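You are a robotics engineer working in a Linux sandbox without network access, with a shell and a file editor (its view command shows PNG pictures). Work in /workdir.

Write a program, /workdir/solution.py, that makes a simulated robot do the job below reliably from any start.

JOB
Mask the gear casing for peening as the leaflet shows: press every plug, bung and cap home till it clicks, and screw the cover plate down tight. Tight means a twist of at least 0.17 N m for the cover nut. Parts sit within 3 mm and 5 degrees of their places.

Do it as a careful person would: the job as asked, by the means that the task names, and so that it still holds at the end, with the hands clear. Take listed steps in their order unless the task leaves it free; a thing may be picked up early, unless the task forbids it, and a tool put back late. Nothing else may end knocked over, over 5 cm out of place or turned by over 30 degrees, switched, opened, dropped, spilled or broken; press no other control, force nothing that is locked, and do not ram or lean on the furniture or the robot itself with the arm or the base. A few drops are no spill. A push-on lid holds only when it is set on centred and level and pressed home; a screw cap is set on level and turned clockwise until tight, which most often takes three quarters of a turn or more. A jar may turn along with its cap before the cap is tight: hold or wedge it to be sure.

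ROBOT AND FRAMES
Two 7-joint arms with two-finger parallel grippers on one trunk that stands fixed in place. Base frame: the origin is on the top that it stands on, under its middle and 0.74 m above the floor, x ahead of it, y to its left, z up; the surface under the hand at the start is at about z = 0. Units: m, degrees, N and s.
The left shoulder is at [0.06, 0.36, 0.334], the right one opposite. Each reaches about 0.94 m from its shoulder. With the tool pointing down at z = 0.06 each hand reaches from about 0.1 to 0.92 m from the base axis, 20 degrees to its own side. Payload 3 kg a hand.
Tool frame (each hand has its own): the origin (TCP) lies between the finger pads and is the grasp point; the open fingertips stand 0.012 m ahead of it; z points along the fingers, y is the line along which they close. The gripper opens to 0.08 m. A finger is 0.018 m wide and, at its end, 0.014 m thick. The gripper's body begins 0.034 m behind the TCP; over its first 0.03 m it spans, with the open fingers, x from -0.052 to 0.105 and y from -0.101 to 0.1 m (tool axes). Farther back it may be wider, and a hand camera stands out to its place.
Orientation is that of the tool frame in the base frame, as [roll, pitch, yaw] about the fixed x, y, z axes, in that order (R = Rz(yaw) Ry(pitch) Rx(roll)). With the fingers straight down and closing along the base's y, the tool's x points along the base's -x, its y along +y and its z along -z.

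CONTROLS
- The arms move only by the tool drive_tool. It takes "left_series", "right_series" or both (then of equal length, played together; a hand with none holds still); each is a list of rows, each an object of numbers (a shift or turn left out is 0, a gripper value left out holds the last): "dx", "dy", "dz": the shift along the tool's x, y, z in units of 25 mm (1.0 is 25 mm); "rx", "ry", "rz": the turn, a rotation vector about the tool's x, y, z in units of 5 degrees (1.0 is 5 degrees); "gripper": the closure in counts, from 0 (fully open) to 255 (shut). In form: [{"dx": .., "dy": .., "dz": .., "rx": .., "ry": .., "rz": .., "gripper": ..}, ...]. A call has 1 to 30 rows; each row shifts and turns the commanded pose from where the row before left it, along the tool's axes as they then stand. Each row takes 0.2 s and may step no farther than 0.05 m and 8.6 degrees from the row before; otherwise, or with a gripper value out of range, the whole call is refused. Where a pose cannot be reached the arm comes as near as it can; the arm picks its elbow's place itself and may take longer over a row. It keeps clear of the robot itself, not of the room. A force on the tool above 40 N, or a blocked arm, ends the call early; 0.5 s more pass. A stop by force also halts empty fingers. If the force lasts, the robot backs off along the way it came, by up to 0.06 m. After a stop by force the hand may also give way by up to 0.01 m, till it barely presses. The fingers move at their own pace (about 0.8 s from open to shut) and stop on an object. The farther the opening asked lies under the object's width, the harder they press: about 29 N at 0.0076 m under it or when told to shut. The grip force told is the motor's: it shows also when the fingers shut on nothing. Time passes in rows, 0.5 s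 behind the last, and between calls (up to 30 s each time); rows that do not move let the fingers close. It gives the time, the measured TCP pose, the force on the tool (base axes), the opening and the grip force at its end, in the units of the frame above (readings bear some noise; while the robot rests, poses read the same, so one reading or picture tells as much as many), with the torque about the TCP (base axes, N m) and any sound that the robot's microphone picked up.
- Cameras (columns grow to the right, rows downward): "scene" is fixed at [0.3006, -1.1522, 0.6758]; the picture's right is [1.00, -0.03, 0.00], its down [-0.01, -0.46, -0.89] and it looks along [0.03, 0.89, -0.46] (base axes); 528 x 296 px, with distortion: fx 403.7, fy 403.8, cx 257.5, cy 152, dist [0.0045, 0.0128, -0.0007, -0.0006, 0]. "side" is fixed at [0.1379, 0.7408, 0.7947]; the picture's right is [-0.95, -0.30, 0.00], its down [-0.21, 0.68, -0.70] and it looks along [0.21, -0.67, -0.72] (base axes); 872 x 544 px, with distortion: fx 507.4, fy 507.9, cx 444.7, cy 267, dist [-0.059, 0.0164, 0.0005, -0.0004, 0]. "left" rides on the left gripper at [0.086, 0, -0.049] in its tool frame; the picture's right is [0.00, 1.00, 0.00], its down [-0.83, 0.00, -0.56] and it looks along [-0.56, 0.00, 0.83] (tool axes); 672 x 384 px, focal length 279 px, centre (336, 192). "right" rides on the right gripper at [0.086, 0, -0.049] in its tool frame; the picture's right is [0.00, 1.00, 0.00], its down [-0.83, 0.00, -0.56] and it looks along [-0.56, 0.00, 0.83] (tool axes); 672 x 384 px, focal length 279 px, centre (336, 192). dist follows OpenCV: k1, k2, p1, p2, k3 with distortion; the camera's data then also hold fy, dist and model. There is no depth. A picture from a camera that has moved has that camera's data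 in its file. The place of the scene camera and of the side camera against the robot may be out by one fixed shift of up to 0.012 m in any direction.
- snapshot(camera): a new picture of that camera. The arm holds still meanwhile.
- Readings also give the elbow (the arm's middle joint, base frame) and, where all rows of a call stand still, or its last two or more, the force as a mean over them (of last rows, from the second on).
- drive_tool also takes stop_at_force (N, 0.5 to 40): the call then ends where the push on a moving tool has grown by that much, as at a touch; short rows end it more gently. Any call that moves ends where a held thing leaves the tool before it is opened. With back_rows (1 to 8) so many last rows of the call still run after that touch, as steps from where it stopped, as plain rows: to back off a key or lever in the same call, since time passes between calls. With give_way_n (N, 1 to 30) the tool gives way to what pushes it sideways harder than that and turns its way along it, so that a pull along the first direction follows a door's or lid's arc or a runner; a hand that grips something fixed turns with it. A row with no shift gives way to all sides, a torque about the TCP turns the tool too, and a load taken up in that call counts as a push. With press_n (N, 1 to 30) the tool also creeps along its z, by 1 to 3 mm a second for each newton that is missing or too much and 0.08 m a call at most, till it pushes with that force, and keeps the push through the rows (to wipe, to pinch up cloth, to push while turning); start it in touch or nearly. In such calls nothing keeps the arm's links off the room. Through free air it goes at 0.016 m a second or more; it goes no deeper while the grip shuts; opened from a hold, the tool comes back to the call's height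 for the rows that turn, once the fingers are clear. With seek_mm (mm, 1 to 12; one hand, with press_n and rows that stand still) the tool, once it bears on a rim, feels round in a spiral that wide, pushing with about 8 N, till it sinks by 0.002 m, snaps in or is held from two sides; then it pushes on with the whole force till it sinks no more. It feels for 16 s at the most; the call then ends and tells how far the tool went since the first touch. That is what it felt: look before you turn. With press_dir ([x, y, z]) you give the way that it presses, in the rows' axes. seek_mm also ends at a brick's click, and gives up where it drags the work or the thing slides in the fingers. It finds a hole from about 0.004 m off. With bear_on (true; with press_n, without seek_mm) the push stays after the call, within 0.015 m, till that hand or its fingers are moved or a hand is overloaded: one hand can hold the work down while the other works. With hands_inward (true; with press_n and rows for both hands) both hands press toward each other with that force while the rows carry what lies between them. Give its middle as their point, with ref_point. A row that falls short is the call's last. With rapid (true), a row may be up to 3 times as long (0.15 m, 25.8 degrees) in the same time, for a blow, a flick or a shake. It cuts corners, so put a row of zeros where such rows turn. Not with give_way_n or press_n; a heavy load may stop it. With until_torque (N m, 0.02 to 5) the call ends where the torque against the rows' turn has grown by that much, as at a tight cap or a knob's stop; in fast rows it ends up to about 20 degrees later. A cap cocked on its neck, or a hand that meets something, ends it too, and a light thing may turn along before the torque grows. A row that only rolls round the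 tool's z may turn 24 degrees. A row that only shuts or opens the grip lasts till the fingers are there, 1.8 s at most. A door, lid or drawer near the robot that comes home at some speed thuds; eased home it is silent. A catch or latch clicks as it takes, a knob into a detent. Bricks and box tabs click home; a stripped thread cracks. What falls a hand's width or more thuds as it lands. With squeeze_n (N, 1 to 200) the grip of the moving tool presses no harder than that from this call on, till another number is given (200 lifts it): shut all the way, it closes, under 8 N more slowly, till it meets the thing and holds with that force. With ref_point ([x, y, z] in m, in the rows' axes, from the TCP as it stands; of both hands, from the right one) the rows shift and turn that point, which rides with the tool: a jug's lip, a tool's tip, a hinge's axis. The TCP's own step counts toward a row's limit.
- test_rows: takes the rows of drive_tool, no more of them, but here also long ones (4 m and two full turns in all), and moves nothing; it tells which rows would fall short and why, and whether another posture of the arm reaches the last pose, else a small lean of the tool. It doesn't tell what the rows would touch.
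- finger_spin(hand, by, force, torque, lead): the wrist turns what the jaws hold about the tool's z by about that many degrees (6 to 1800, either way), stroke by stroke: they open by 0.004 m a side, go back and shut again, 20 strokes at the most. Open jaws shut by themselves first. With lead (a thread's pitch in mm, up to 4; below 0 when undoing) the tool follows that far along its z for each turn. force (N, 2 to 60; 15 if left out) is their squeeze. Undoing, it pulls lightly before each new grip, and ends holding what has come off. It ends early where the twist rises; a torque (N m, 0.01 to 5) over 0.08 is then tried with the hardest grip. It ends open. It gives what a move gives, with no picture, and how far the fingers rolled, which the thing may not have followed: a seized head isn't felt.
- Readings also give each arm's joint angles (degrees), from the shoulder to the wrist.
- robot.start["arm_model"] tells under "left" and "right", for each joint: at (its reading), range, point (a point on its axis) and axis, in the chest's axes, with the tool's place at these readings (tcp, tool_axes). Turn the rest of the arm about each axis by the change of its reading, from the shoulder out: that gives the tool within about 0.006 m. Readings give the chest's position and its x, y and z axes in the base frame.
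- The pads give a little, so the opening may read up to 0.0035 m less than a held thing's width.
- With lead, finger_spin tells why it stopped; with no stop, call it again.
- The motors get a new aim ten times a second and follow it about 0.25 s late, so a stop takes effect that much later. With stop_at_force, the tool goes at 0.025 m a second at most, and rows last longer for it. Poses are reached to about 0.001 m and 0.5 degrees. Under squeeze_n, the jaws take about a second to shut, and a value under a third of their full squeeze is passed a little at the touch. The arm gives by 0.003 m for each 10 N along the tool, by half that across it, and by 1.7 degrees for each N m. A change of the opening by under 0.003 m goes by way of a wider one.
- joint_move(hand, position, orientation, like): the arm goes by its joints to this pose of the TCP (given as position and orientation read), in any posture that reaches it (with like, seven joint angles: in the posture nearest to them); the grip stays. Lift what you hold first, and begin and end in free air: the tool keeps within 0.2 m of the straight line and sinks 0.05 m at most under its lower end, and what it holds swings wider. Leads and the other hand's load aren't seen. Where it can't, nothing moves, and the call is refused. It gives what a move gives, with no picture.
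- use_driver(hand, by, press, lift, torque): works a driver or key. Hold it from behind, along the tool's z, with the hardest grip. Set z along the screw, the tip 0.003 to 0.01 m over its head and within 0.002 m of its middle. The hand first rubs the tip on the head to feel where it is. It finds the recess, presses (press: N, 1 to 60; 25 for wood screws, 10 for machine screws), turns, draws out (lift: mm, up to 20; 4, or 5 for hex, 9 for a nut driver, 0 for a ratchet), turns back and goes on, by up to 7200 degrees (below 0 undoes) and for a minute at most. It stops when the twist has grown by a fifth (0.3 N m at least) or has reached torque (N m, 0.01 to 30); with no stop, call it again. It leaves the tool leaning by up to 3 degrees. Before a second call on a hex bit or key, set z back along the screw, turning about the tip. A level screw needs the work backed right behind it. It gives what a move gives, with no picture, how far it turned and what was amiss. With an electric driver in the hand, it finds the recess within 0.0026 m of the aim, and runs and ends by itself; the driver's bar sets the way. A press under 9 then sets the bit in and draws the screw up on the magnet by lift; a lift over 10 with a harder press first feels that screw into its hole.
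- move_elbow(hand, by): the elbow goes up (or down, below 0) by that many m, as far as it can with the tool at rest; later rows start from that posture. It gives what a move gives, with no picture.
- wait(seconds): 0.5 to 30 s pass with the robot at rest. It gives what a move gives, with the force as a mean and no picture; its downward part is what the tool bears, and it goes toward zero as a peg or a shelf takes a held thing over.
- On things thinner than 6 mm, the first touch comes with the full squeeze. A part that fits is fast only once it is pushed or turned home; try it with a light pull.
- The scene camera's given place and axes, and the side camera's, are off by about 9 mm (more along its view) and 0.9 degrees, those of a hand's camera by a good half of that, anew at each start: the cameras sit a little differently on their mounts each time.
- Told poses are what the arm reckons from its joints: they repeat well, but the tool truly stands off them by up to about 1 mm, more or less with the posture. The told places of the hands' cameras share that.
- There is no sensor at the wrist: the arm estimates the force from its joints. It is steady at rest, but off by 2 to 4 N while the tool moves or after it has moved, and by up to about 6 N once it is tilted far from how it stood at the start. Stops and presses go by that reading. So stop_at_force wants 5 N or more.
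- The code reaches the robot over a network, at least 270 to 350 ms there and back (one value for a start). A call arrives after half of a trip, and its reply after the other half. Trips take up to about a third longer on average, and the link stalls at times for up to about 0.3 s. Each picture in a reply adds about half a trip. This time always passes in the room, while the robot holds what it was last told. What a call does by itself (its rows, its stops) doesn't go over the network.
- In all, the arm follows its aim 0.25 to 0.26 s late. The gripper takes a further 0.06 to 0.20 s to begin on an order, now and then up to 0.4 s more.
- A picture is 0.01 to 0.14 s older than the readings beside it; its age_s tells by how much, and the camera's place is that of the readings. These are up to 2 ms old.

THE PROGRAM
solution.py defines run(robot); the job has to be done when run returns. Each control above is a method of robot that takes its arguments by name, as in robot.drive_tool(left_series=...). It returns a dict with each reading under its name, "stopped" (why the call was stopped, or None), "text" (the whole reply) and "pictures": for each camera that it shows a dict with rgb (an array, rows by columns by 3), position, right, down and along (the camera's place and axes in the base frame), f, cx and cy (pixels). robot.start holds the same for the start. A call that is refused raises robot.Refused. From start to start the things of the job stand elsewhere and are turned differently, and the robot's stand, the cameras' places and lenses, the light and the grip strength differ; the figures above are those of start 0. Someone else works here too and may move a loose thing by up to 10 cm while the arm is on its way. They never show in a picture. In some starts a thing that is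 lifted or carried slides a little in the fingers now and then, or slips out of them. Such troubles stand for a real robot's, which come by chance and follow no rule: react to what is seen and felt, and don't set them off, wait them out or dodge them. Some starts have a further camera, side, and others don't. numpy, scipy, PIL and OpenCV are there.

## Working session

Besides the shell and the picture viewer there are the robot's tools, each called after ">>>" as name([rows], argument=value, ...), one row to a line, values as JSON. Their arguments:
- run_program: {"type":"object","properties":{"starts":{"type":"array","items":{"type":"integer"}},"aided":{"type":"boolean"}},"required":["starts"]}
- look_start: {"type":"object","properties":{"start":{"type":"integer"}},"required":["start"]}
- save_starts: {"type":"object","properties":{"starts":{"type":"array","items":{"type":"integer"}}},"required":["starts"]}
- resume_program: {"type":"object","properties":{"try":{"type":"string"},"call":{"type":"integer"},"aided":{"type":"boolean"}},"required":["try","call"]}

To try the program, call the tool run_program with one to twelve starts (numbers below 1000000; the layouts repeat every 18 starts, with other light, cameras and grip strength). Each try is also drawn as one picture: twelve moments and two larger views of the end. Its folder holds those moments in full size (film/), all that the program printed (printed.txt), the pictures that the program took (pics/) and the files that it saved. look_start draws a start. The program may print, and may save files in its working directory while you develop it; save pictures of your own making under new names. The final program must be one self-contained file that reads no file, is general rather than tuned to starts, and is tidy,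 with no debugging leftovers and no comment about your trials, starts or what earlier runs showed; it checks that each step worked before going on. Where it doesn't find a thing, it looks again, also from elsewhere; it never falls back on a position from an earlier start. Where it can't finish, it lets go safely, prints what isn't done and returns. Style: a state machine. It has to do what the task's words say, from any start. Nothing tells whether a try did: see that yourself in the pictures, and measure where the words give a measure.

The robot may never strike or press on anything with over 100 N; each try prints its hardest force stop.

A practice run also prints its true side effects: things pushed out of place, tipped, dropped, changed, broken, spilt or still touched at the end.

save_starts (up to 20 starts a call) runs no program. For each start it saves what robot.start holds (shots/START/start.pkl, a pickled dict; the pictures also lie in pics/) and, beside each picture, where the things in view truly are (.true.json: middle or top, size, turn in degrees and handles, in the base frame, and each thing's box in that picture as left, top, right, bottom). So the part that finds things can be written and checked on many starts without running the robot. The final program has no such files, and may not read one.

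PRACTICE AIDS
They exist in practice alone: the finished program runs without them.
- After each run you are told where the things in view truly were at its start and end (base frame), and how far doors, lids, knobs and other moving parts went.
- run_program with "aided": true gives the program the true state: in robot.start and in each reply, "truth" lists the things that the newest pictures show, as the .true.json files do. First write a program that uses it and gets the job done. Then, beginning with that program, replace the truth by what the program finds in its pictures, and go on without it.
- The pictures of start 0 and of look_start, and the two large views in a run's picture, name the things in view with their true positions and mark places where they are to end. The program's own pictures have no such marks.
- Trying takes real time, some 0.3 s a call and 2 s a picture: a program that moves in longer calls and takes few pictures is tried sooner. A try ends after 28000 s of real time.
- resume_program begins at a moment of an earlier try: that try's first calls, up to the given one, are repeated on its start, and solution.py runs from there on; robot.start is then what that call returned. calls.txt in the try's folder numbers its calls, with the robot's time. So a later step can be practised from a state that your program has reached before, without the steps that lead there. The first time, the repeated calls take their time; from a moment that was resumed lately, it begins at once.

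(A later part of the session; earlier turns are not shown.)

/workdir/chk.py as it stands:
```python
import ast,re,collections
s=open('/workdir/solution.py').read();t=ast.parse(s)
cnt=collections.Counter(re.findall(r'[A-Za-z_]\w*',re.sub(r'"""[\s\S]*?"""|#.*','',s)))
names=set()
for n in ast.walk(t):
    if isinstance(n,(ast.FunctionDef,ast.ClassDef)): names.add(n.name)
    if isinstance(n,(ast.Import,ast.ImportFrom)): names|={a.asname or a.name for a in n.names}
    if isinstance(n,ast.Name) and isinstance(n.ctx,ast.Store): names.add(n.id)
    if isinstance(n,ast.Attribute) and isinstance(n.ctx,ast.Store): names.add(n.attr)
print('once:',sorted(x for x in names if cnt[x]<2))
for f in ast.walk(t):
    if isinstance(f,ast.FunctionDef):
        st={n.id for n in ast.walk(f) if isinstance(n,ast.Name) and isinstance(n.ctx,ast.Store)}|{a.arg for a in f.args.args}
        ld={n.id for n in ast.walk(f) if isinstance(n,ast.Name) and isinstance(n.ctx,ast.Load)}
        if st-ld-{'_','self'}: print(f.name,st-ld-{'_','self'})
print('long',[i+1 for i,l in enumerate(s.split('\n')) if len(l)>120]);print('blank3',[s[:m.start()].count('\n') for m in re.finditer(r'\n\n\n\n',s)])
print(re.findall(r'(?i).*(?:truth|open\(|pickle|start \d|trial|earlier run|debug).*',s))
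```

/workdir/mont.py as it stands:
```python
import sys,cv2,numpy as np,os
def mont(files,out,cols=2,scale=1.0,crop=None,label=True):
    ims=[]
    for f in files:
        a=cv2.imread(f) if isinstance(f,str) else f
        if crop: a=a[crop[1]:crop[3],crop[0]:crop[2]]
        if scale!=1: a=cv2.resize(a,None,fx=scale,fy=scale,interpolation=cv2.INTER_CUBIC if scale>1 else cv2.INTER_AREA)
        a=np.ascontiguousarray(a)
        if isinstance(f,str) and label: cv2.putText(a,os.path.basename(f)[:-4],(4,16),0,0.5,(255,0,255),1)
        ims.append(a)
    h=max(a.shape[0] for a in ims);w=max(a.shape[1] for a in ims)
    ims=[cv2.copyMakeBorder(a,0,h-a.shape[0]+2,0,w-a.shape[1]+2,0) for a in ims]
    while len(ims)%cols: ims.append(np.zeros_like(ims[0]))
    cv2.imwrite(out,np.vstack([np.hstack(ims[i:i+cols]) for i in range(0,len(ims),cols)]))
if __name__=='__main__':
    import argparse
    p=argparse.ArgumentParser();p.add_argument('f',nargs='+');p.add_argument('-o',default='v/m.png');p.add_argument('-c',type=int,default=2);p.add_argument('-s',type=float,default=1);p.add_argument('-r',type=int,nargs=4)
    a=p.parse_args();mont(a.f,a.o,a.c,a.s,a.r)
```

>>> run_program(starts=[306,307,308,311,312,314,316,317,400,401])

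```text
start 306: the program ran to its end; ended at 1084 s after 455 calls; force stops 1, the hardest at 40 N; side effects: none; picture: runs/035_start306/film.png
truly, at the start (base frame, m): cover plate middle [0.292, -0.215, 0.009], turned 0.0 degrees; small plug middle [0.268, 0.404, 0.017], turned -66.0 degrees; small plug middle [0.515, 0.31, 0.017], turned -19.0 degrees; small plug middle [0.24, 0.361, 0.017], turned -151.0 degrees; small plug middle [0.441, 0.446, 0.017], turned -55.0 degrees; small plug middle [0.232, 0.203, 0.027], turned -162.0 degrees; small plug middle [0.201, 0.272, 0.017], turned -108.0 degrees; wide plug middle [0.388, 0.484, 0.017], turned 171.0 degrees; wide plug middle [0.394, 0.455, 0.013], turned 74.0 degrees; large bung middle [0.191, 0.071, 0.017], turned -43.0 degrees; small bung middle [0.502, -0.188, 0.017], turned -125.0 degrees; stud cap middle [0.179, -0.321, 0.011], turned -56.0 degrees; stud cap middle [0.337, -0.414, 0.011], turned -68.0 degrees; stud cap middle [0.477, -0.073, 0.011], turned 33.0 degrees; stud cap middle [0.247, -0.417, 0.011], turned -49.0 degrees; cover nut middle [0.161, -0.149, 0.008], turned -14.0 degrees
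truly, at the end (base frame, m): cover plate middle [0.339, -0.023, 0.067], turned 90.0 degrees; small plug middle [0.266, 0.09, 0.069], turned 24.0 degrees; small plug middle [0.413, -0.058, 0.069], turned -19.0 degrees; small plug middle [0.412, 0.196, 0.069], turned 180.0 degrees; small plug middle [0.267, -0.058, 0.069], turned -85.0 degrees; small plug middle [0.414, 0.09, 0.069], turned -162.0 degrees; small plug middle [0.268, 0.196, 0.069], turned 178.0 degrees; wide plug middle [0.317, 0.196, 0.069], turned 94.0 degrees; wide plug middle [0.363, 0.196, 0.069], turned -158.0 degrees; large bung middle [0.34, 0.136, 0.069], turned -133.0 degrees; small bung middle [0.34, 0.056, 0.069], turned -124.0 degrees; stud cap middle [0.41, 0.032, 0.067], turned -102.0 degrees; stud cap middle [0.27, 0.032, 0.067], turned 7.0 degrees; stud cap middle [0.41, 0.143, 0.067], turned 34.0 degrees; stud cap middle [0.27, 0.143, 0.067], turned 57.0 degrees; cover nut middle [0.374, -0.024, 0.079], turned -5.0 degrees
The casing is masked.

start 307: the program ran to its end; ended at 1166 s after 492 calls; force stops 0; side effects: none; picture: runs/035_start307/film.png
truly, at the start (base frame, m): cover plate middle [0.292, -0.265, 0.009], turned 0.0 degrees; small plug middle [0.247, 0.419, 0.017], turned 103.0 degrees; small plug middle [0.207, 0.099, 0.017], turned 157.0 degrees; small plug middle [0.513, 0.182, 0.017], turned -136.0 degrees; small plug middle [0.244, 0.372, 0.017], turned 27.0 degrees; small plug middle [0.218, 0.029, 0.017], turned -54.0 degrees; small plug middle [0.466, 0.286, 0.02], turned -19.0 degrees; wide plug middle [0.489, 0.232, 0.011], turned -74.0 degrees; wide plug middle [0.266, 0.192, 0.017], turned -56.0 degrees; large bung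 middle [0.152, -0.069, 0.017], turned 17.0 degrees; small bung middle [0.553, -0.31, 0.017], turned -13.0 degrees; stud cap middle [0.484, 0.123, 0.011], turned -171.0 degrees; stud cap middle [0.254, -0.449, 0.011], turned -89.0 degrees; stud cap middle [0.209, -0.188, 0.011], turned -20.0 degrees; stud cap middle [0.494, -0.196, 0.011], turned -18.0 degrees; cover nut middle [0.503, -0.047, 0.008], turned 136.0 degrees
truly, at the end (base frame, m): cover plate middle [0.339, -0.074, 0.067], turned 90.0 degrees; small plug middle [0.413, -0.108, 0.069], turned 148.0 degrees; small plug middle [0.268, 0.146, 0.069], turned -159.0 degrees; small plug middle [0.266, 0.04, 0.069], turned -166.0 degrees; small plug middle [0.412, 0.146, 0.069], turned 28.0 degrees; small plug middle [0.414, 0.04, 0.069], turned -54.0 degrees; small plug middle [0.267, -0.108, 0.069], turned -109.0 degrees; wide plug middle [0.363, 0.146, 0.069], turned 28.0 degrees; wide plug middle [0.317, 0.146, 0.069], turned -116.0 degrees; large bung middle [0.34, 0.086, 0.069], turned 17.0 degrees; small bung middle [0.34, 0.006, 0.069], turned 29.0 degrees; stud cap middle [0.41, 0.093, 0.067], turned -157.0 degrees; stud cap middle [0.41, -0.018, 0.067], turned -13.0 degrees; stud cap middle [0.27, -0.018, 0.067], turned -49.0 degrees; stud cap middle [0.27, 0.093, 0.067], turned 45.0 degrees; cover nut middle [0.306, -0.074, 0.079], turned 112.0 degrees
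The casing is masked.

start 308: the program ran to its end; ended at 1370 s after 558 calls; force stops 0; side effects: none; picture: runs/035_start308/film.png
truly, at the start (base frame, m): cover plate middle [0.32, -0.065, 0.009], turned -84.0 degrees; small plug middle [0.456, 0.556, 0.029], turned -102.0 degrees; small plug middle [0.429, 0.485, 0.029], turned -77.0 degrees; small plug middle [0.297, 0.455, 0.017], turned -158.0 degrees; small plug middle [0.336, 0.653, 0.008], turned -176.0 degrees; small plug middle [0.414, 0.624, 0.029], turned -12.0 degrees; small plug middle [0.468, 0.599, 0.017], turned 134.0 degrees; wide plug middle [0.474, 0.377, 0.011], turned -133.0 degrees; wide plug middle [0.385, 0.663, 0.017], turned 41.0 degrees; large bung middle [0.46, -0.027, 0.021], turned 178.0 degrees; small bung middle [0.46, -0.144, 0.021], turned 73.0 degrees; stud cap middle [0.482, 0.182, 0.011], turned -41.0 degrees; stud cap middle [0.192, -0.028, 0.011], turned 54.0 degrees; stud cap middle [0.21, -0.212, 0.011], turned 39.0 degrees; stud cap middle [0.38, -0.013, 0.015], turned -148.0 degrees; cover nut middle [0.083, 0.115, 0.008], turned 28.0 degrees
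truly, at the end (base frame, m): cover plate middle [0.34, 0.176, 0.067], turned -90.0 degrees; small plug middle [0.267, 0.142, 0.069], turned 168.0 degrees; small plug middle [0.412, 0.396, 0.069], turned -107.0 degrees; small plug middle [0.414, 0.29, 0.069], turned 142.0 degrees; small plug middle [0.413, 0.142, 0.069], turned -153.0 degrees; small plug middle [0.266, 0.29, 0.069], turned -42.0 degrees; small plug middle [0.268, 0.396, 0.069], turned 90.0 degrees; wide plug middle [0.317, 0.397, 0.069], turned -88.0 degrees; wide plug middle [0.363, 0.396, 0.069], turned 40.0 degrees; large bung middle [0.34, 0.336, 0.069], turned 148.0 degrees; small bung middle [0.34, 0.256, 0.069], turned 58.0 degrees; stud cap middle [0.41, 0.343, 0.067], turned -25.0 degrees; stud cap middle [0.27, 0.343, 0.067], turned -20.0 degrees; stud cap middle [0.41, 0.232, 0.067], turned 23.0 degrees; stud cap middle [0.27, 0.232, 0.067], turned -179.0 degrees; cover nut middle [0.374, 0.176, 0.079], turned -10.0 degrees
The cover plate doesn't lie as planned.
Halted in press: the arm has too little room to go down
The casing is masked.

start 311: the program ran to its end; ended at 1347 s after 546 calls; force stops 0; side effects: none; picture: runs/035_start311/film.png
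truly, at the start (base frame, m): cover plate middle [0.305, -0.117, 0.009], turned 1.0 degrees; small plug middle [0.44, 0.53, 0.017], turned -73.0 degrees; small plug middle [0.218, 0.268, 0.01], turned -72.0 degrees; small plug middle [0.27, 0.589, 0.017], turned 127.0 degrees; small plug middle [0.237, 0.506, 0.017], turned 18.0 degrees; small plug middle [0.202, 0.34, 0.017], turned 178.0 degrees; small plug middle [0.17, 0.263, 0.008], turned 97.0 degrees; wide plug middle [0.482, 0.497, 0.017], turned 167.0 degrees; wide plug middle [0.472, 0.352, 0.011], turned 152.0 degrees; large bung middle [0.165, 0.006, 0.017], turned 97.0 degrees; small bung middle [0.444, -0.196, 0.021], turned 91.0 degrees; stud cap middle [0.146, -0.089, 0.011], turned -103.0 degrees; stud cap middle [0.512, 0.025, 0.011], turned -79.0 degrees; stud cap middle [0.466, 0.256, 0.011], turned 19.0 degrees; stud cap middle [0.294, -0.249, 0.015], turned 26.0 degrees; cover nut middle [0.394, -0.302, 0.008], turned 69.0 degrees
truly, at the end (base frame, m): cover plate middle [0.34, 0.077, 0.067], turned 90.0 degrees; small plug middle [0.413, 0.042, 0.069], turned -177.0 degrees; small plug middle [0.267, 0.042, 0.069], turned 145.0 degrees; small plug middle [0.414, 0.19, 0.069], turned 53.0 degrees; small plug middle [0.412, 0.296, 0.069], turned -27.0 degrees; small plug middle [0.266, 0.19, 0.069], turned -167.0 degrees; small plug middle [0.268, 0.296, 0.069], turned 127.0 degrees; wide plug middle [0.363, 0.296, 0.069], turned 138.0 degrees; wide plug middle [0.317, 0.296, 0.069], turned -51.0 degrees; large bung middle [0.34, 0.236, 0.069], turned 22.0 degrees; small bung middle [0.34, 0.156, 0.069], turned 92.0 degrees; stud cap middle [0.41, 0.243, 0.067], turned 168.0 degrees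; stud cap middle [0.27, 0.132, 0.067], turned -78.0 degrees; stud cap middle [0.41, 0.132, 0.067], turned 19.0 degrees; stud cap middle [0.27, 0.243, 0.067], turned -2.0 degrees; cover nut middle [0.374, 0.076, 0.079], turned 61.0 degrees
The stud cap doesn't lie as planned.
The casing is masked.

start 312: the program ran to its end; ended at 1123 s after 479 calls; force stops 0; side effects: none; picture: runs/035_start312/film.png
truly, at the start (base frame, m): cover plate middle [0.443, -0.296, 0.009], turned 12.0 degrees; small plug middle [0.202, 0.241, 0.017], turned -63.0 degrees; small plug middle [0.345, 0.258, 0.029], turned -7.0 degrees; small plug middle [0.461, 0.34, 0.017], turned -141.0 degrees; small plug middle [0.465, 0.007, 0.017], turned 145.0 degrees; small plug middle [0.271, 0.292, 0.029], turned -113.0 degrees; small plug middle [0.487, 0.088, 0.017], turned 83.0 degrees; wide plug middle [0.404, 0.27, 0.029], turned 41.0 degrees; wide plug middle [0.413, 0.143, 0.017], turned 30.0 degrees; large bung middle [0.498, -0.198, 0.017], turned -178.0 degrees; small bung middle [0.194, -0.33, 0.017], turned 85.0 degrees; stud cap middle [0.129, -0.196, 0.011], turned -140.0 degrees; stud cap middle [0.458, -0.417, 0.015], turned 113.0 degrees; stud cap middle [0.264, -0.422, 0.015], turned -88.0 degrees; stud cap middle [0.374, -0.212, 0.011], turned 84.0 degrees; cover nut middle [0.577, -0.268, 0.008], turned 66.0 degrees
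truly, at the end (base frame, m): cover plate middle [0.341, -0.124, 0.067], turned 90.0 degrees; small plug middle [0.266, -0.01, 0.069], turned -108.0 degrees; small plug middle [0.267, -0.158, 0.069], turned -112.0 degrees; small plug middle [0.413, -0.158, 0.069], turned 114.0 degrees; small plug middle [0.268, 0.096, 0.069], turned 161.0 degrees; small plug middle [0.412, 0.096, 0.069], turned -112.0 degrees; small plug middle [0.414, -0.01, 0.069], turned 98.0 degrees; wide plug middle [0.363, 0.096, 0.069], turned 55.0 degrees; wide plug middle [0.317, 0.096, 0.069], turned -29.0 degrees; large bung middle [0.34, 0.036, 0.069], turned -148.0 degrees; small bung middle [0.34, -0.044, 0.069], turned 40.0 degrees; stud cap middle [0.27, 0.043, 0.067], turned 145.0 degrees; stud cap middle [0.41, 0.043, 0.067], turned 144.0 degrees; stud cap middle [0.41, -0.068, 0.067], turned -40.0 degrees; stud cap middle [0.27, -0.068, 0.067], turned 113.0 degrees; cover nut middle [0.306, -0.124, 0.079], turned 66.0 degrees
The cover nut doesn't lie as planned.
The casing is masked.

start 314: the program ran to its end; ended at 1013 s after 433 calls; force stops 0; side effects: none; picture: runs/035_start314/film.png
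truly, at the start (base frame, m): cover plate middle [0.299, -0.302, 0.009], turned -160.0 degrees; small plug middle [0.385, 0.287, 0.029], turned 1.0 degrees; small plug middle [0.209, 0.275, 0.017], turned 88.0 degrees; small plug middle [0.508, 0.303, 0.017], turned -99.0 degrees; small plug middle [0.386, 0.245, 0.017], turned -163.0 degrees; small plug middle [0.511, 0.115, 0.017], turned -144.0 degrees; small plug middle [0.249, 0.477, 0.017], turned 104.0 degrees; wide plug middle [0.496, 0.208, 0.017], turned 126.0 degrees; wide plug middle [0.494, 0.395, 0.017], turned -167.0 degrees; large bung middle [0.392, -0.177, 0.021], turned -17.0 degrees; small bung middle [0.183, 0.061, 0.017], turned -9.0 degrees; stud cap middle [0.176, -0.119, 0.011], turned 178.0 degrees; stud cap middle [0.375, -0.409, 0.011], turned -71.0 degrees; stud cap middle [0.133, -0.246, 0.011], turned -175.0 degrees; stud cap middle [0.51, -0.139, 0.011], turned -32.0 degrees; cover nut middle [0.225, -0.315, 0.01], turned -66.0 degrees
truly, at the end (base frame, m): cover plate middle [0.34, -0.024, 0.067], turned -90.0 degrees; small plug middle [0.412, 0.196, 0.069], turned -14.0 degrees; small plug middle [0.268, 0.196, 0.069], turned 13.0 degrees; small plug middle [0.413, -0.058, 0.069], turned -99.0 degrees; small plug middle [0.266, 0.09, 0.069], turned 152.0 degrees; small plug middle [0.414, 0.09, 0.069], turned -159.0 degrees; small plug middle [0.267, -0.058, 0.069], turned -31.0 degrees; wide plug middle [0.317, 0.196, 0.069], turned 111.0 degrees; wide plug middle [0.363, 0.196, 0.069], turned 163.0 degrees; large bung middle [0.34, 0.136, 0.069], turned 43.0 degrees; small bung middle [0.34, 0.056, 0.069], turned -38.0 degrees; stud cap middle [0.41, 0.032, 0.067],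 turned -79.0 degrees; stud cap middle [0.27, 0.143, 0.067], turned -12.0 degrees; stud cap middle [0.27, 0.032, 0.067], turned 50.0 degrees; stud cap middle [0.41, 0.143, 0.067], turned -32.0 degrees; cover nut middle [0.306, -0.024, 0.079], turned -120.0 degrees
The casing is masked.

start 316: the program ran to its end; ended at 1087 s after 462 calls; force stops 0; side effects: none; picture: runs/035_start316/film.png
truly, at the start (base frame, m): cover plate middle [0.285, -0.292, 0.009], turned 179.0 degrees; small plug middle [0.465, 0.294, 0.017], turned -8.0 degrees; small plug middle [0.499, 0.232, 0.017], turned 176.0 degrees; small plug middle [0.464, 0.211, 0.017], turned -11.0 degrees; small plug middle [0.449, 0.441, 0.017], turned 166.0 degrees; small plug middle [0.327, 0.483, 0.017], turned 135.0 degrees; small plug middle [0.199, 0.293, 0.017], turned 120.0 degrees; wide plug middle [0.479, 0.048, 0.017], turned -116.0 degrees; wide plug middle [0.238, 0.437, 0.011], turned -100.0 degrees; large bung middle [0.542, -0.234, 0.017], turned -155.0 degrees; small bung middle [0.221, -0.194, 0.017], turned -101.0 degrees; stud cap middle [0.383, -0.309, 0.015], turned 0.0 degrees; stud cap middle [0.473, -0.256, 0.015], turned -155.0 degrees; stud cap middle [0.534, -0.306, 0.011], turned -144.0 degrees; stud cap middle [0.09, -0.049, 0.011], turned -118.0 degrees; cover nut middle [0.43, -0.443, 0.008], turned 79.0 degrees
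truly, at the end (base frame, m): cover plate middle [0.339, -0.023, 0.067], turned -90.0 degrees; small plug middle [0.266, 0.09, 0.069], turned -23.0 degrees; small plug middle [0.268, 0.196, 0.069], turned 161.0 degrees; small plug middle [0.414, 0.09, 0.069], turned -56.0 degrees; small plug middle [0.413, -0.058, 0.069], turned 136.0 degrees; small plug middle [0.267, -0.058, 0.069], turned 16.0 degrees; small plug middle [0.412, 0.196, 0.069], turned 76.0 degrees; wide plug middle [0.317, 0.196, 0.069], turned -161.0 degrees; wide plug middle [0.363, 0.196, 0.069], turned -55.0 degrees; large bung middle [0.34, 0.136, 0.069], turned 175.0 degrees; small bung middle [0.34, 0.056, 0.069], turned -71.0 degrees; stud cap middle [0.27, 0.143, 0.067], turned 30.0 degrees; stud cap middle [0.27, 0.032, 0.067], turned -49.0 degrees; stud cap middle [0.41, 0.143, 0.067], turned -115.0 degrees; stud cap middle [0.41, 0.032, 0.067], turned -118.0 degrees; cover nut middle [0.374, -0.024, 0.079], turned 81.0 degrees
The casing is masked.

start 317: the program ran to its end; ended at 1313 s after 549 calls; force stops 0; side effects: none; picture: runs/035_start317/film.png
truly, at the start (base frame, m): cover plate middle [0.292, -0.315, 0.009], turned 0.0 degrees; small plug middle [0.495, 0.253, 0.017], turned 163.0 degrees; small plug middle [0.428, 0.345, 0.008], turned -17.0 degrees; small plug middle [0.302, 0.365, 0.017], turned -47.0 degrees; small plug middle [0.368, 0.39, 0.017], turned 48.0 degrees; small plug middle [0.276, 0.255, 0.012], turned -73.0 degrees; small plug middle [0.359, 0.154, 0.017], turned 165.0 degrees; wide plug middle [0.47, 0.139, 0.017], turned 6.0 degrees; wide plug middle [0.46, 0.27, 0.011], turned 90.0 degrees; large bung middle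 [0.502, -0.154, 0.017], turned -93.0 degrees; small bung middle [0.581, -0.298, 0.017], turned -178.0 degrees; stud cap middle [0.492, 0.045, 0.011], turned -119.0 degrees; stud cap middle [0.17, -0.08, 0.011], turned 52.0 degrees; stud cap middle [0.356, -0.319, 0.015], turned -119.0 degrees; stud cap middle [0.227, -0.417, 0.011], turned 112.0 degrees; cover nut middle [0.44, -0.421, 0.012], turned 170.0 degrees
truly, at the end (base frame, m): cover plate middle [0.34, -0.123, 0.067], turned 90.0 degrees; small plug middle [0.414, -0.01, 0.069], turned 134.0 degrees; small plug middle [0.268, 0.096, 0.069], turned -173.0 degrees; small plug middle [0.413, -0.158, 0.069], turned -177.0 degrees; small plug middle [0.266, -0.01, 0.069], turned 4.0 degrees; small plug middle [0.267, -0.158, 0.069], turned 12.0 degrees; small plug middle [0.412, 0.096, 0.069], turned 105.0 degrees; wide plug middle [0.317, 0.096, 0.069], turned 10.0 degrees; wide plug middle [0.363, 0.096, 0.069], turned -79.0 degrees; large bung middle [0.34, 0.036, 0.069], turned -63.0 degrees; small bung middle [0.34, -0.044, 0.069], turned -178.0 degrees; stud cap middle [0.41, -0.068, 0.067], turned -103.0 degrees; stud cap middle [0.41, 0.043, 0.067], turned 66.0 degrees; stud cap middle [0.27, -0.068, 0.067], turned -119.0 degrees; stud cap middle [0.27, 0.043, 0.067], turned -157.0 degrees; cover nut middle [0.374, -0.124, 0.079], turned -160.0 degrees
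Halted in carry: stopped (left hand): the held thing left the tool; the commanded pose is now the measured one
The small plug has left the fingers.
The casing is masked.

start 400: the program ran to its end; ended at 1132 s after 468 calls; force stops 0; side effects: none; picture: runs/035_start400/film.png
truly, at the start (base frame, m): cover plate middle [0.296, -0.302, 0.005], turned 96.0 degrees; small plug middle [0.343, 0.586, 0.008], turned 179.0 degrees; small plug middle [0.33, 0.423, 0.029], turned -68.0 degrees; small plug middle [0.286, 0.637, 0.017], turned 59.0 degrees; small plug middle [0.438, 0.562, 0.017], turned 146.0 degrees; small plug middle [0.431, 0.243, 0.017], turned -10.0 degrees; small plug middle [0.376, 0.428, 0.017], turned 138.0 degrees; wide plug middle [0.154, 0.486, 0.017], turned 108.0 degrees; wide plug middle [0.471, 0.457, 0.017], turned -112.0 degrees; large bung middle [0.378, -0.094, 0.021], turned -168.0 degrees; small bung middle [0.165, 0.049, 0.017], turned 48.0 degrees; stud cap middle [0.442, 0.088, 0.011], turned -94.0 degrees; stud cap middle [0.141, -0.156, 0.011], turned 164.0 degrees; stud cap middle [0.201, -0.162, 0.015], turned 156.0 degrees; stud cap middle [0.288, 0.042, 0.011], turned 157.0 degrees; cover nut middle [0.47, -0.067, 0.008], turned -18.0 degrees
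truly, at the end (base frame, m): cover plate middle [0.29, 0.126, 0.067], turned 90.0 degrees; small plug middle [0.363, 0.092, 0.069], turned -131.0 degrees; small plug middle [0.364, 0.24, 0.069], turned -114.0 degrees; small plug middle [0.218, 0.346, 0.069], turned 44.0 degrees; small plug middle [0.217, 0.092, 0.069], turned 12.0 degrees; small plug middle [0.216, 0.24, 0.069], turned 5.0 degrees; small plug middle [0.362, 0.346, 0.069], turned 108.0 degrees; wide plug middle [0.267, 0.346, 0.069], turned 3.0 degrees; wide plug middle [0.313, 0.346, 0.069], turned 143.0 degrees; large bung middle [0.29, 0.286, 0.069], turned -167.0 degrees; small bung middle [0.29, 0.206, 0.069], turned -87.0 degrees; stud cap middle [0.22, 0.182, 0.067], turned -111.0 degrees; stud cap middle [0.36, 0.293, 0.067], turned 179.0 degrees; stud cap middle [0.36, 0.182, 0.067], turned 158.0 degrees; stud cap middle [0.22, 0.293, 0.067], turned -114.0 degrees; cover nut middle [0.256, 0.126, 0.079], turned -47.0 degrees
The casing is masked.

start 401: the program ran to its end; ended at 1789 s after 671 calls; force stops 0; side effects: none; picture: runs/035_start401/film.png
truly, at the start (base frame, m): cover plate middle [0.305, -0.117, 0.009], turned 1.0 degrees; small plug middle [0.44, 0.53, 0.017], turned -73.0 degrees; small plug middle [0.218, 0.268, 0.01], turned -72.0 degrees; small plug middle [0.27, 0.589, 0.017], turned 127.0 degrees; small plug middle [0.237, 0.506, 0.017], turned 18.0 degrees; small plug middle [0.202, 0.34, 0.017], turned 178.0 degrees; small plug middle [0.17, 0.263, 0.008], turned 97.0 degrees; wide plug middle [0.482, 0.497, 0.017], turned 167.0 degrees; wide plug middle [0.472, 0.352, 0.011], turned 152.0 degrees; large bung middle [0.165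, 0.006, 0.017], turned 97.0 degrees; small bung middle [0.444, -0.196, 0.021], turned 91.0 degrees; stud cap middle [0.146, -0.089, 0.011], turned -103.0 degrees; stud cap middle [0.512, 0.025, 0.011], turned -79.0 degrees; stud cap middle [0.466, 0.256, 0.011], turned 19.0 degrees; stud cap middle [0.294, -0.249, 0.015], turned 26.0 degrees; cover nut middle [0.394, -0.302, 0.008], turned 69.0 degrees
truly, at the end (base frame, m): cover plate middle [0.34, 0.077, 0.067], turned 90.0 degrees; small plug middle [0.413, 0.042, 0.069], turned -88.0 degrees; small plug middle [0.267, 0.042, 0.069], turned 145.0 degrees; small plug middle [0.414, 0.19, 0.069], turned 52.0 degrees; small plug middle [0.412, 0.296, 0.069], turned -27.0 degrees; small plug middle [0.266, 0.19, 0.069], turned -167.0 degrees; small plug middle [0.268, 0.296, 0.069], turned 174.0 degrees; wide plug middle [0.363, 0.296, 0.069], turned 138.0 degrees; wide plug middle [0.317, 0.296, 0.069], turned -98.0 degrees; large bung middle [0.34, 0.236, 0.069], turned 50.0 degrees; small bung middle [0.34, 0.156, 0.069], turned 76.0 degrees; stud cap middle [0.27, 0.132, 0.067], turned 102.0 degrees; stud cap middle [0.27, 0.243, 0.067], turned -77.0 degrees; stud cap middle [0.41, 0.243, 0.067], turned -41.0 degrees; stud cap middle [0.41, 0.132, 0.067], turned 117.0 degrees; cover nut middle [0.374, 0.076, 0.079], turned 71.0 degrees
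The large bung has left the fingers.
Halted in carry: stopped (right hand): the held thing left the tool; the commanded pose is now the measured one
The stud cap has left the fingers.
Halted in approach: the hand fell short
The small plug doesn't lie as planned.
The casing is masked.
```

```bash
cd /workdir; python3 - <<'E'
import glob,cv2,os
from mont import mont
fs=[]
for d in sorted(glob.glob('runs/035_start*')):
    p=sorted(glob.glob(d+'/pics/*.png'))[-1]
    a=cv2.imread(p); a=a[0:370,130:540].copy(); cv2.putText(a,d[-3:],(5,18),0,0.6,(0,255,255),2); fs.append(a)
mont(fs,'v/a.png',cols=4)
E
awk '{printf "%s:%s:%s ", $1,$2,substr($4,1,2)}' runs/035_start306/calls.txt | cut -c1-3000
```

```text
1:2.8:dr 2:4.2:dr 3:7.3:jo 4:10.6:jo 5:12.8:jo 6:14.3:wa 7:14.7:sn 8:16.6:jo 9:17.9:wa 10:18.2:sn 11:20.8:jo 12:22.1:wa 13:22.4:sn 14:24.5:jo 15:25.8:wa 16:26.2:sn 17:31.9:jo 18:36.0:jo 19:37.4:wa 20:37.7:sn 21:39.6:jo 22:40.9:wa 23:41.2:sn 24:43.9:jo 25:45.3:wa 26:45.7:sn 27:47.6:jo 28:48.9:wa 29:49.2:sn 30:63.1:jo 31:64.4:wa 32:64.8:sn 33:67.7:jo 34:69.0:wa 35:69.3:sn 36:71.9:jo 37:73.2:wa 38:73.6:sn 39:76.8:jo 40:79.2:jo 41:82.5:jo 42:85.4:jo 43:89.1:jo 44:90.5:wa 45:90.9:sn 46:93.4:jo 47:94.8:wa 48:95.1:sn 49:97.8:jo 50:99.1:wa 51:99.5:sn 52:120.8:jo 53:122.4:dr 54:122.8:sn 55:127.0:dr 56:129.0:dr 57:131.2:dr 58:134.1:jo 59:135.5:dr 60:135.9:sn 61:140.9:dr 62:142.9:dr 63:143.3:sn 64:145.9:jo 65:147.2:wa 66:147.5:sn 67:151.1:jo 68:152.6:wa 69:152.8:sn 70:156.3:jo 71:157.6:wa 72:158.0:sn 73:161.4:jo 74:162.8:wa 75:163.2:sn 76:166.9:jo 77:168.6:dr 78:168.9:sn 79:173.4:dr 80:175.4:dr 81:177.4:dr 82:179.1:jo 83:180.5:dr 84:180.9:sn 85:184.1:dr 86:185.4:dr 87:190.6:dr 88:192.9:dr 89:193.2:sn 90:197.2:jo 91:198.7:dr 92:199.0:sn 93:201.6:dr 94:202.9:dr 95:206.9:dr 96:211.6:dr 97:212.8:dr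 98:216.0:dr 99:220.5:dr 100:221.9:dr 101:225.2:dr 102:229.8:dr 103:231.1:dr 104:234.3:dr 105:238.7:dr 106:240.0:dr 107:243.2:dr 108:247.8:dr 109:249.2:dr 110:252.5:dr 111:256.9:dr 112:258.2:dr 113:261.4:dr 114:265.8:dr 115:267.1:dr 116:270.3:dr 117:274.9:dr 118:276.2:dr 119:277.4:dr 120:279.3:dr 121:280.6:dr 122:281.7:dr 123:283.5:dr 124:285.0:dr 125:286.4:dr 126:288.7:dr 127:290.1:dr 128:291.4:dr 129:293.6:dr 130:294.8:dr 131:296.1:dr 132:298.2:dr 133:300.1:dr 134:300.5:sn 135:303.7:jo 136:305.3:dr 137:305.6:sn 138:310.0:dr 139:311.7:dr 140:313.8:dr 141:316.6:jo 142:318.1:dr 143:318.4:sn 144:322.0:dr 145:324.0:dr 146:324.4:sn 147:328.3:jo 148:330.2:dr 149:330.6:sn 150:333.2:dr 151:334.5:dr 152:337.7:dr 153:341.8:dr 154:343.2:dr 155:346.6:dr 156:351.5:dr 157:353.1:dr 158:357.2:dr 159:361.7:dr 160:363.0:dr 161:366.2:dr 162:370.2:dr 163:371.5:dr 164:375.5:dr 165:379.5:dr 166:381.0:dr 167:384.6:dr 168:388.6:dr 169:390.1:dr 170:393.3:dr 171:397.4:dr 172:398.7:dr 173:402.8:dr 174:407.1:dr 175:408.3:dr 176:409.7:dr 177:411.6:dr 178:413.1:dr 179:414.1:dr 180:416.0:dr 181:417.4:dr 182:418.8:dr 183:420.9:dr 184:422.1:dr 185:423.6:dr 186:425.6:dr 187:426.9:dr 188:429.1:dr 189:431.6:dr 190:433.4:dr 191:433.8:sn 192:437.5:jo 193:439.2:dr 194:439.6:sn 195:443.9:dr 196:445.3:dr 197:447.3:dr 198:450.2:jo 199:451.6:dr 200:451.9:sn 201:456.4:dr 202:458.5:dr 203:458.8:sn 204:461.0:dr 205:464.1:dr 206:465.7:dr 207:470.4:jo 208:474.5:jo 209:477.5:jo 210:480.4:jo 211:482.0:dr 212:482.3:sn 213:487.0:dr 214:488.4:dr 215:490.5:dr 216:492.9:jo 217:494.8:jo 218:496.3:dr 219:496.6:sn 220:501.0:dr 221:503.4:dr 222:503.8:sn 223:506.7:jo 224:508.2:dr 225:511.2:dr 226:512.9:dr 227:517.0:jo 228:520.9:jo 229:525.5:jo 230:526.8:wa 231:527.2:sn 232:534.9:jo 233:536.2:wa 234:536.6:sn 235:540.6:jo 236:542.2:dr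 237:542.5:sn 238:547.1:dr 239:548.3:dr 240:550.3:dr 241:554.6:jo 242:556.1:dr 243:556.5:sn 244
```

View /workdir/v/a.png

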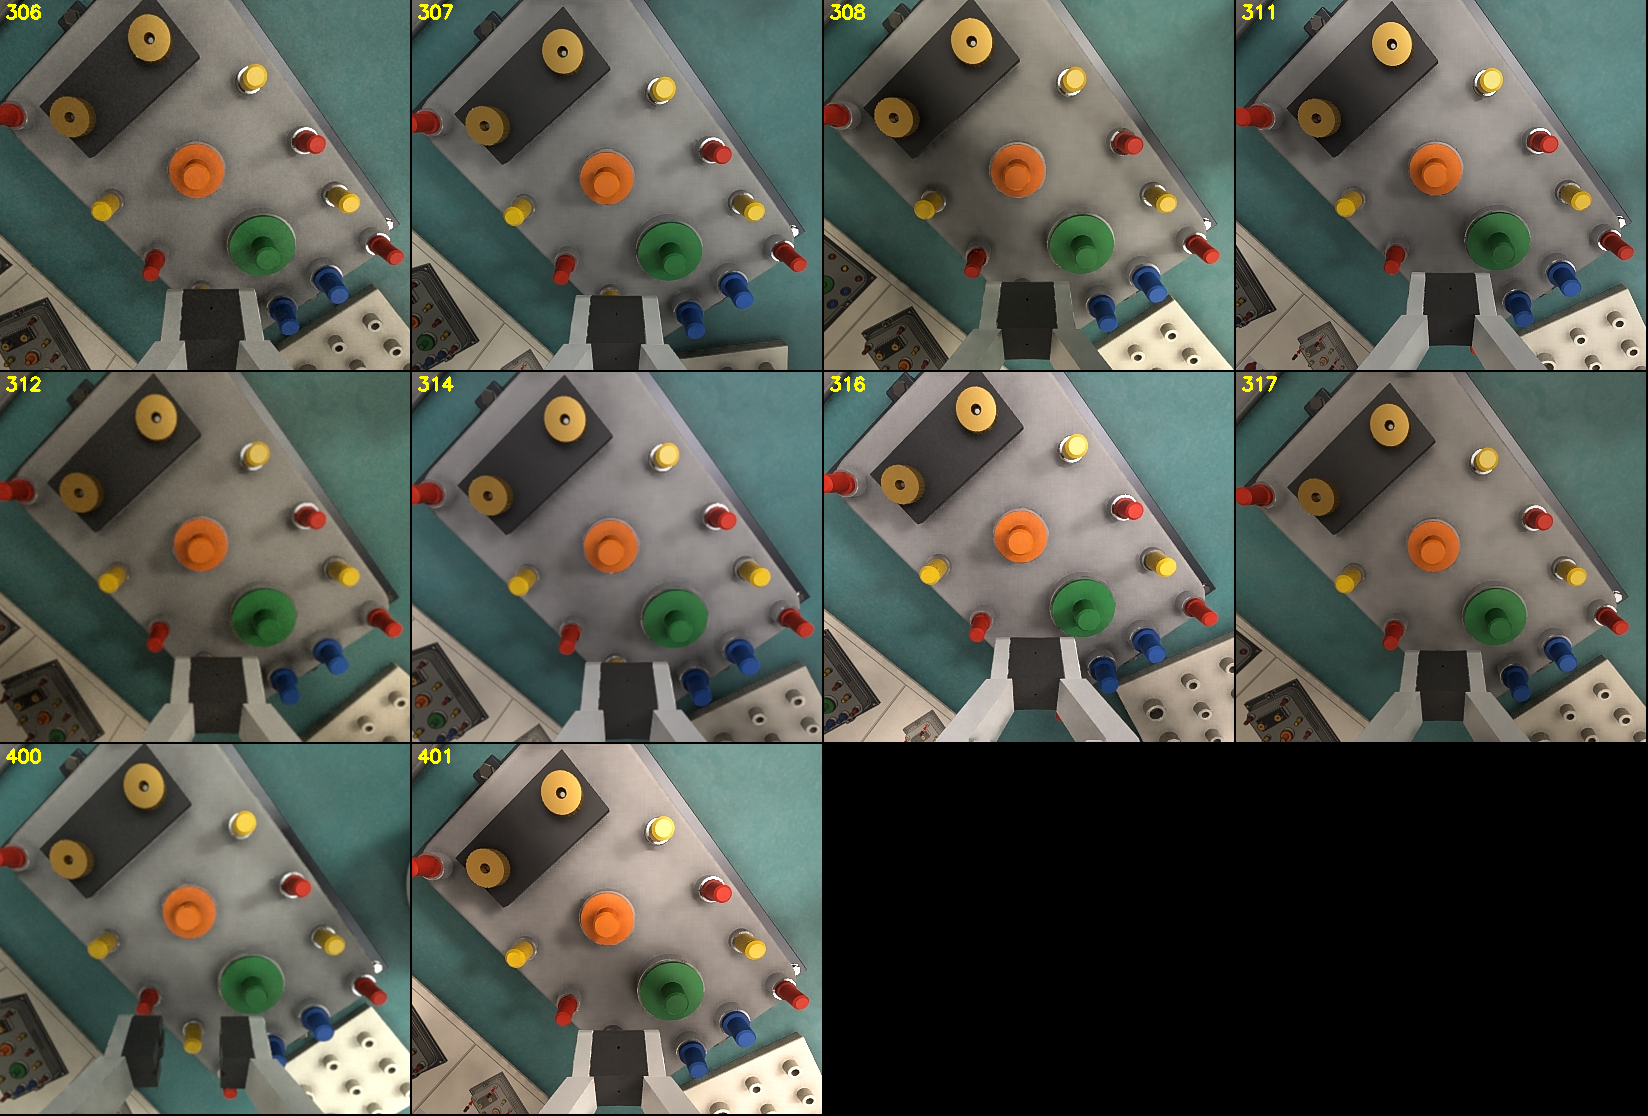

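```bash
cd /workdir; for d in runs/034_start* runs/035_start*; do cmp -s solution.py $d/solution.py || echo "DIFFERS $d"; done; grep -H "left the fingers\|Halted\|Not done" runs/03[45]_start*/printed.txt | cut -c6-150; grep -l "The casing is masked" runs/03[45]_start*/printed.txt | wc -l; python3 chk.py; grep -n "open(\|truth\|pickle\|imwrite" solution.py; sed -n 1,28p solution.py
```

```text
034_start301/printed.txt:Halted in carry: stopped (left hand): the held thing left the tool; the commanded pose is now the measured one
034_start301/printed.txt:The small plug has left the fingers.
034_start305/printed.txt:Halted in carry: stopped (right hand): the held thing left the tool; the commanded pose is now the measured one
034_start305/printed.txt:The small plug has left the fingers.
034_start315/printed.txt:Halted in carry: stopped (right hand): the held thing left the tool; the commanded pose is now the measured one
034_start315/printed.txt:The stud cap has left the fingers.
035_start308/printed.txt:Halted in press: the arm has too little room to go down
035_start317/printed.txt:Halted in carry: stopped (left hand): the held thing left the tool; the commanded pose is now the measured one
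035_start317/printed.txt:The small plug has left the fingers.
035_start401/printed.txt:The large bung has left the fingers.
035_start401/printed.txt:Halted in carry: stopped (right hand): the held thing left the tool; the commanded pose is now the measured one
035_start401/printed.txt:The stud cap has left the fingers.
035_start401/printed.txt:Halted in approach: the hand fell short
20
once: ['approach', 'carry', 'choose', 'finish', 'inspect', 'lay', 'press', 'recover', 'release', 'replan', 'set', 'survey', 'tighten']
long []
blank3 []
[]
"""Masks a gear casing for peening, in the order of the leaflet.

The two hand cameras find the casing, the parts and what stands around them.
A planner picks hand, grip and posture for each part; a state machine then
fetches it, sets it on, drives it home and checks the result.

Lengths are in metres and angles in degrees, in the robot's base frame.
"""
import re
from collections import Counter
from dataclasses import dataclass, field, replace
from enum import Enum, auto
from functools import cached_property, lru_cache, reduce
from itertools import combinations, product

import cv2
import numpy as np
from scipy.ndimage import distance_transform_edt, map_coordinates
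from scipy.optimize import least_squares, minimize
from scipy.spatial.transform import Rotation

# --------------------------------------------------------------- geometry

MM = 0.001
UP = np.array([0.0, 0.0, 1.0])
HANDS = ("left", "right")
TOOL_DOWN = np.diag([-1.0, 1.0, -1.0])
```

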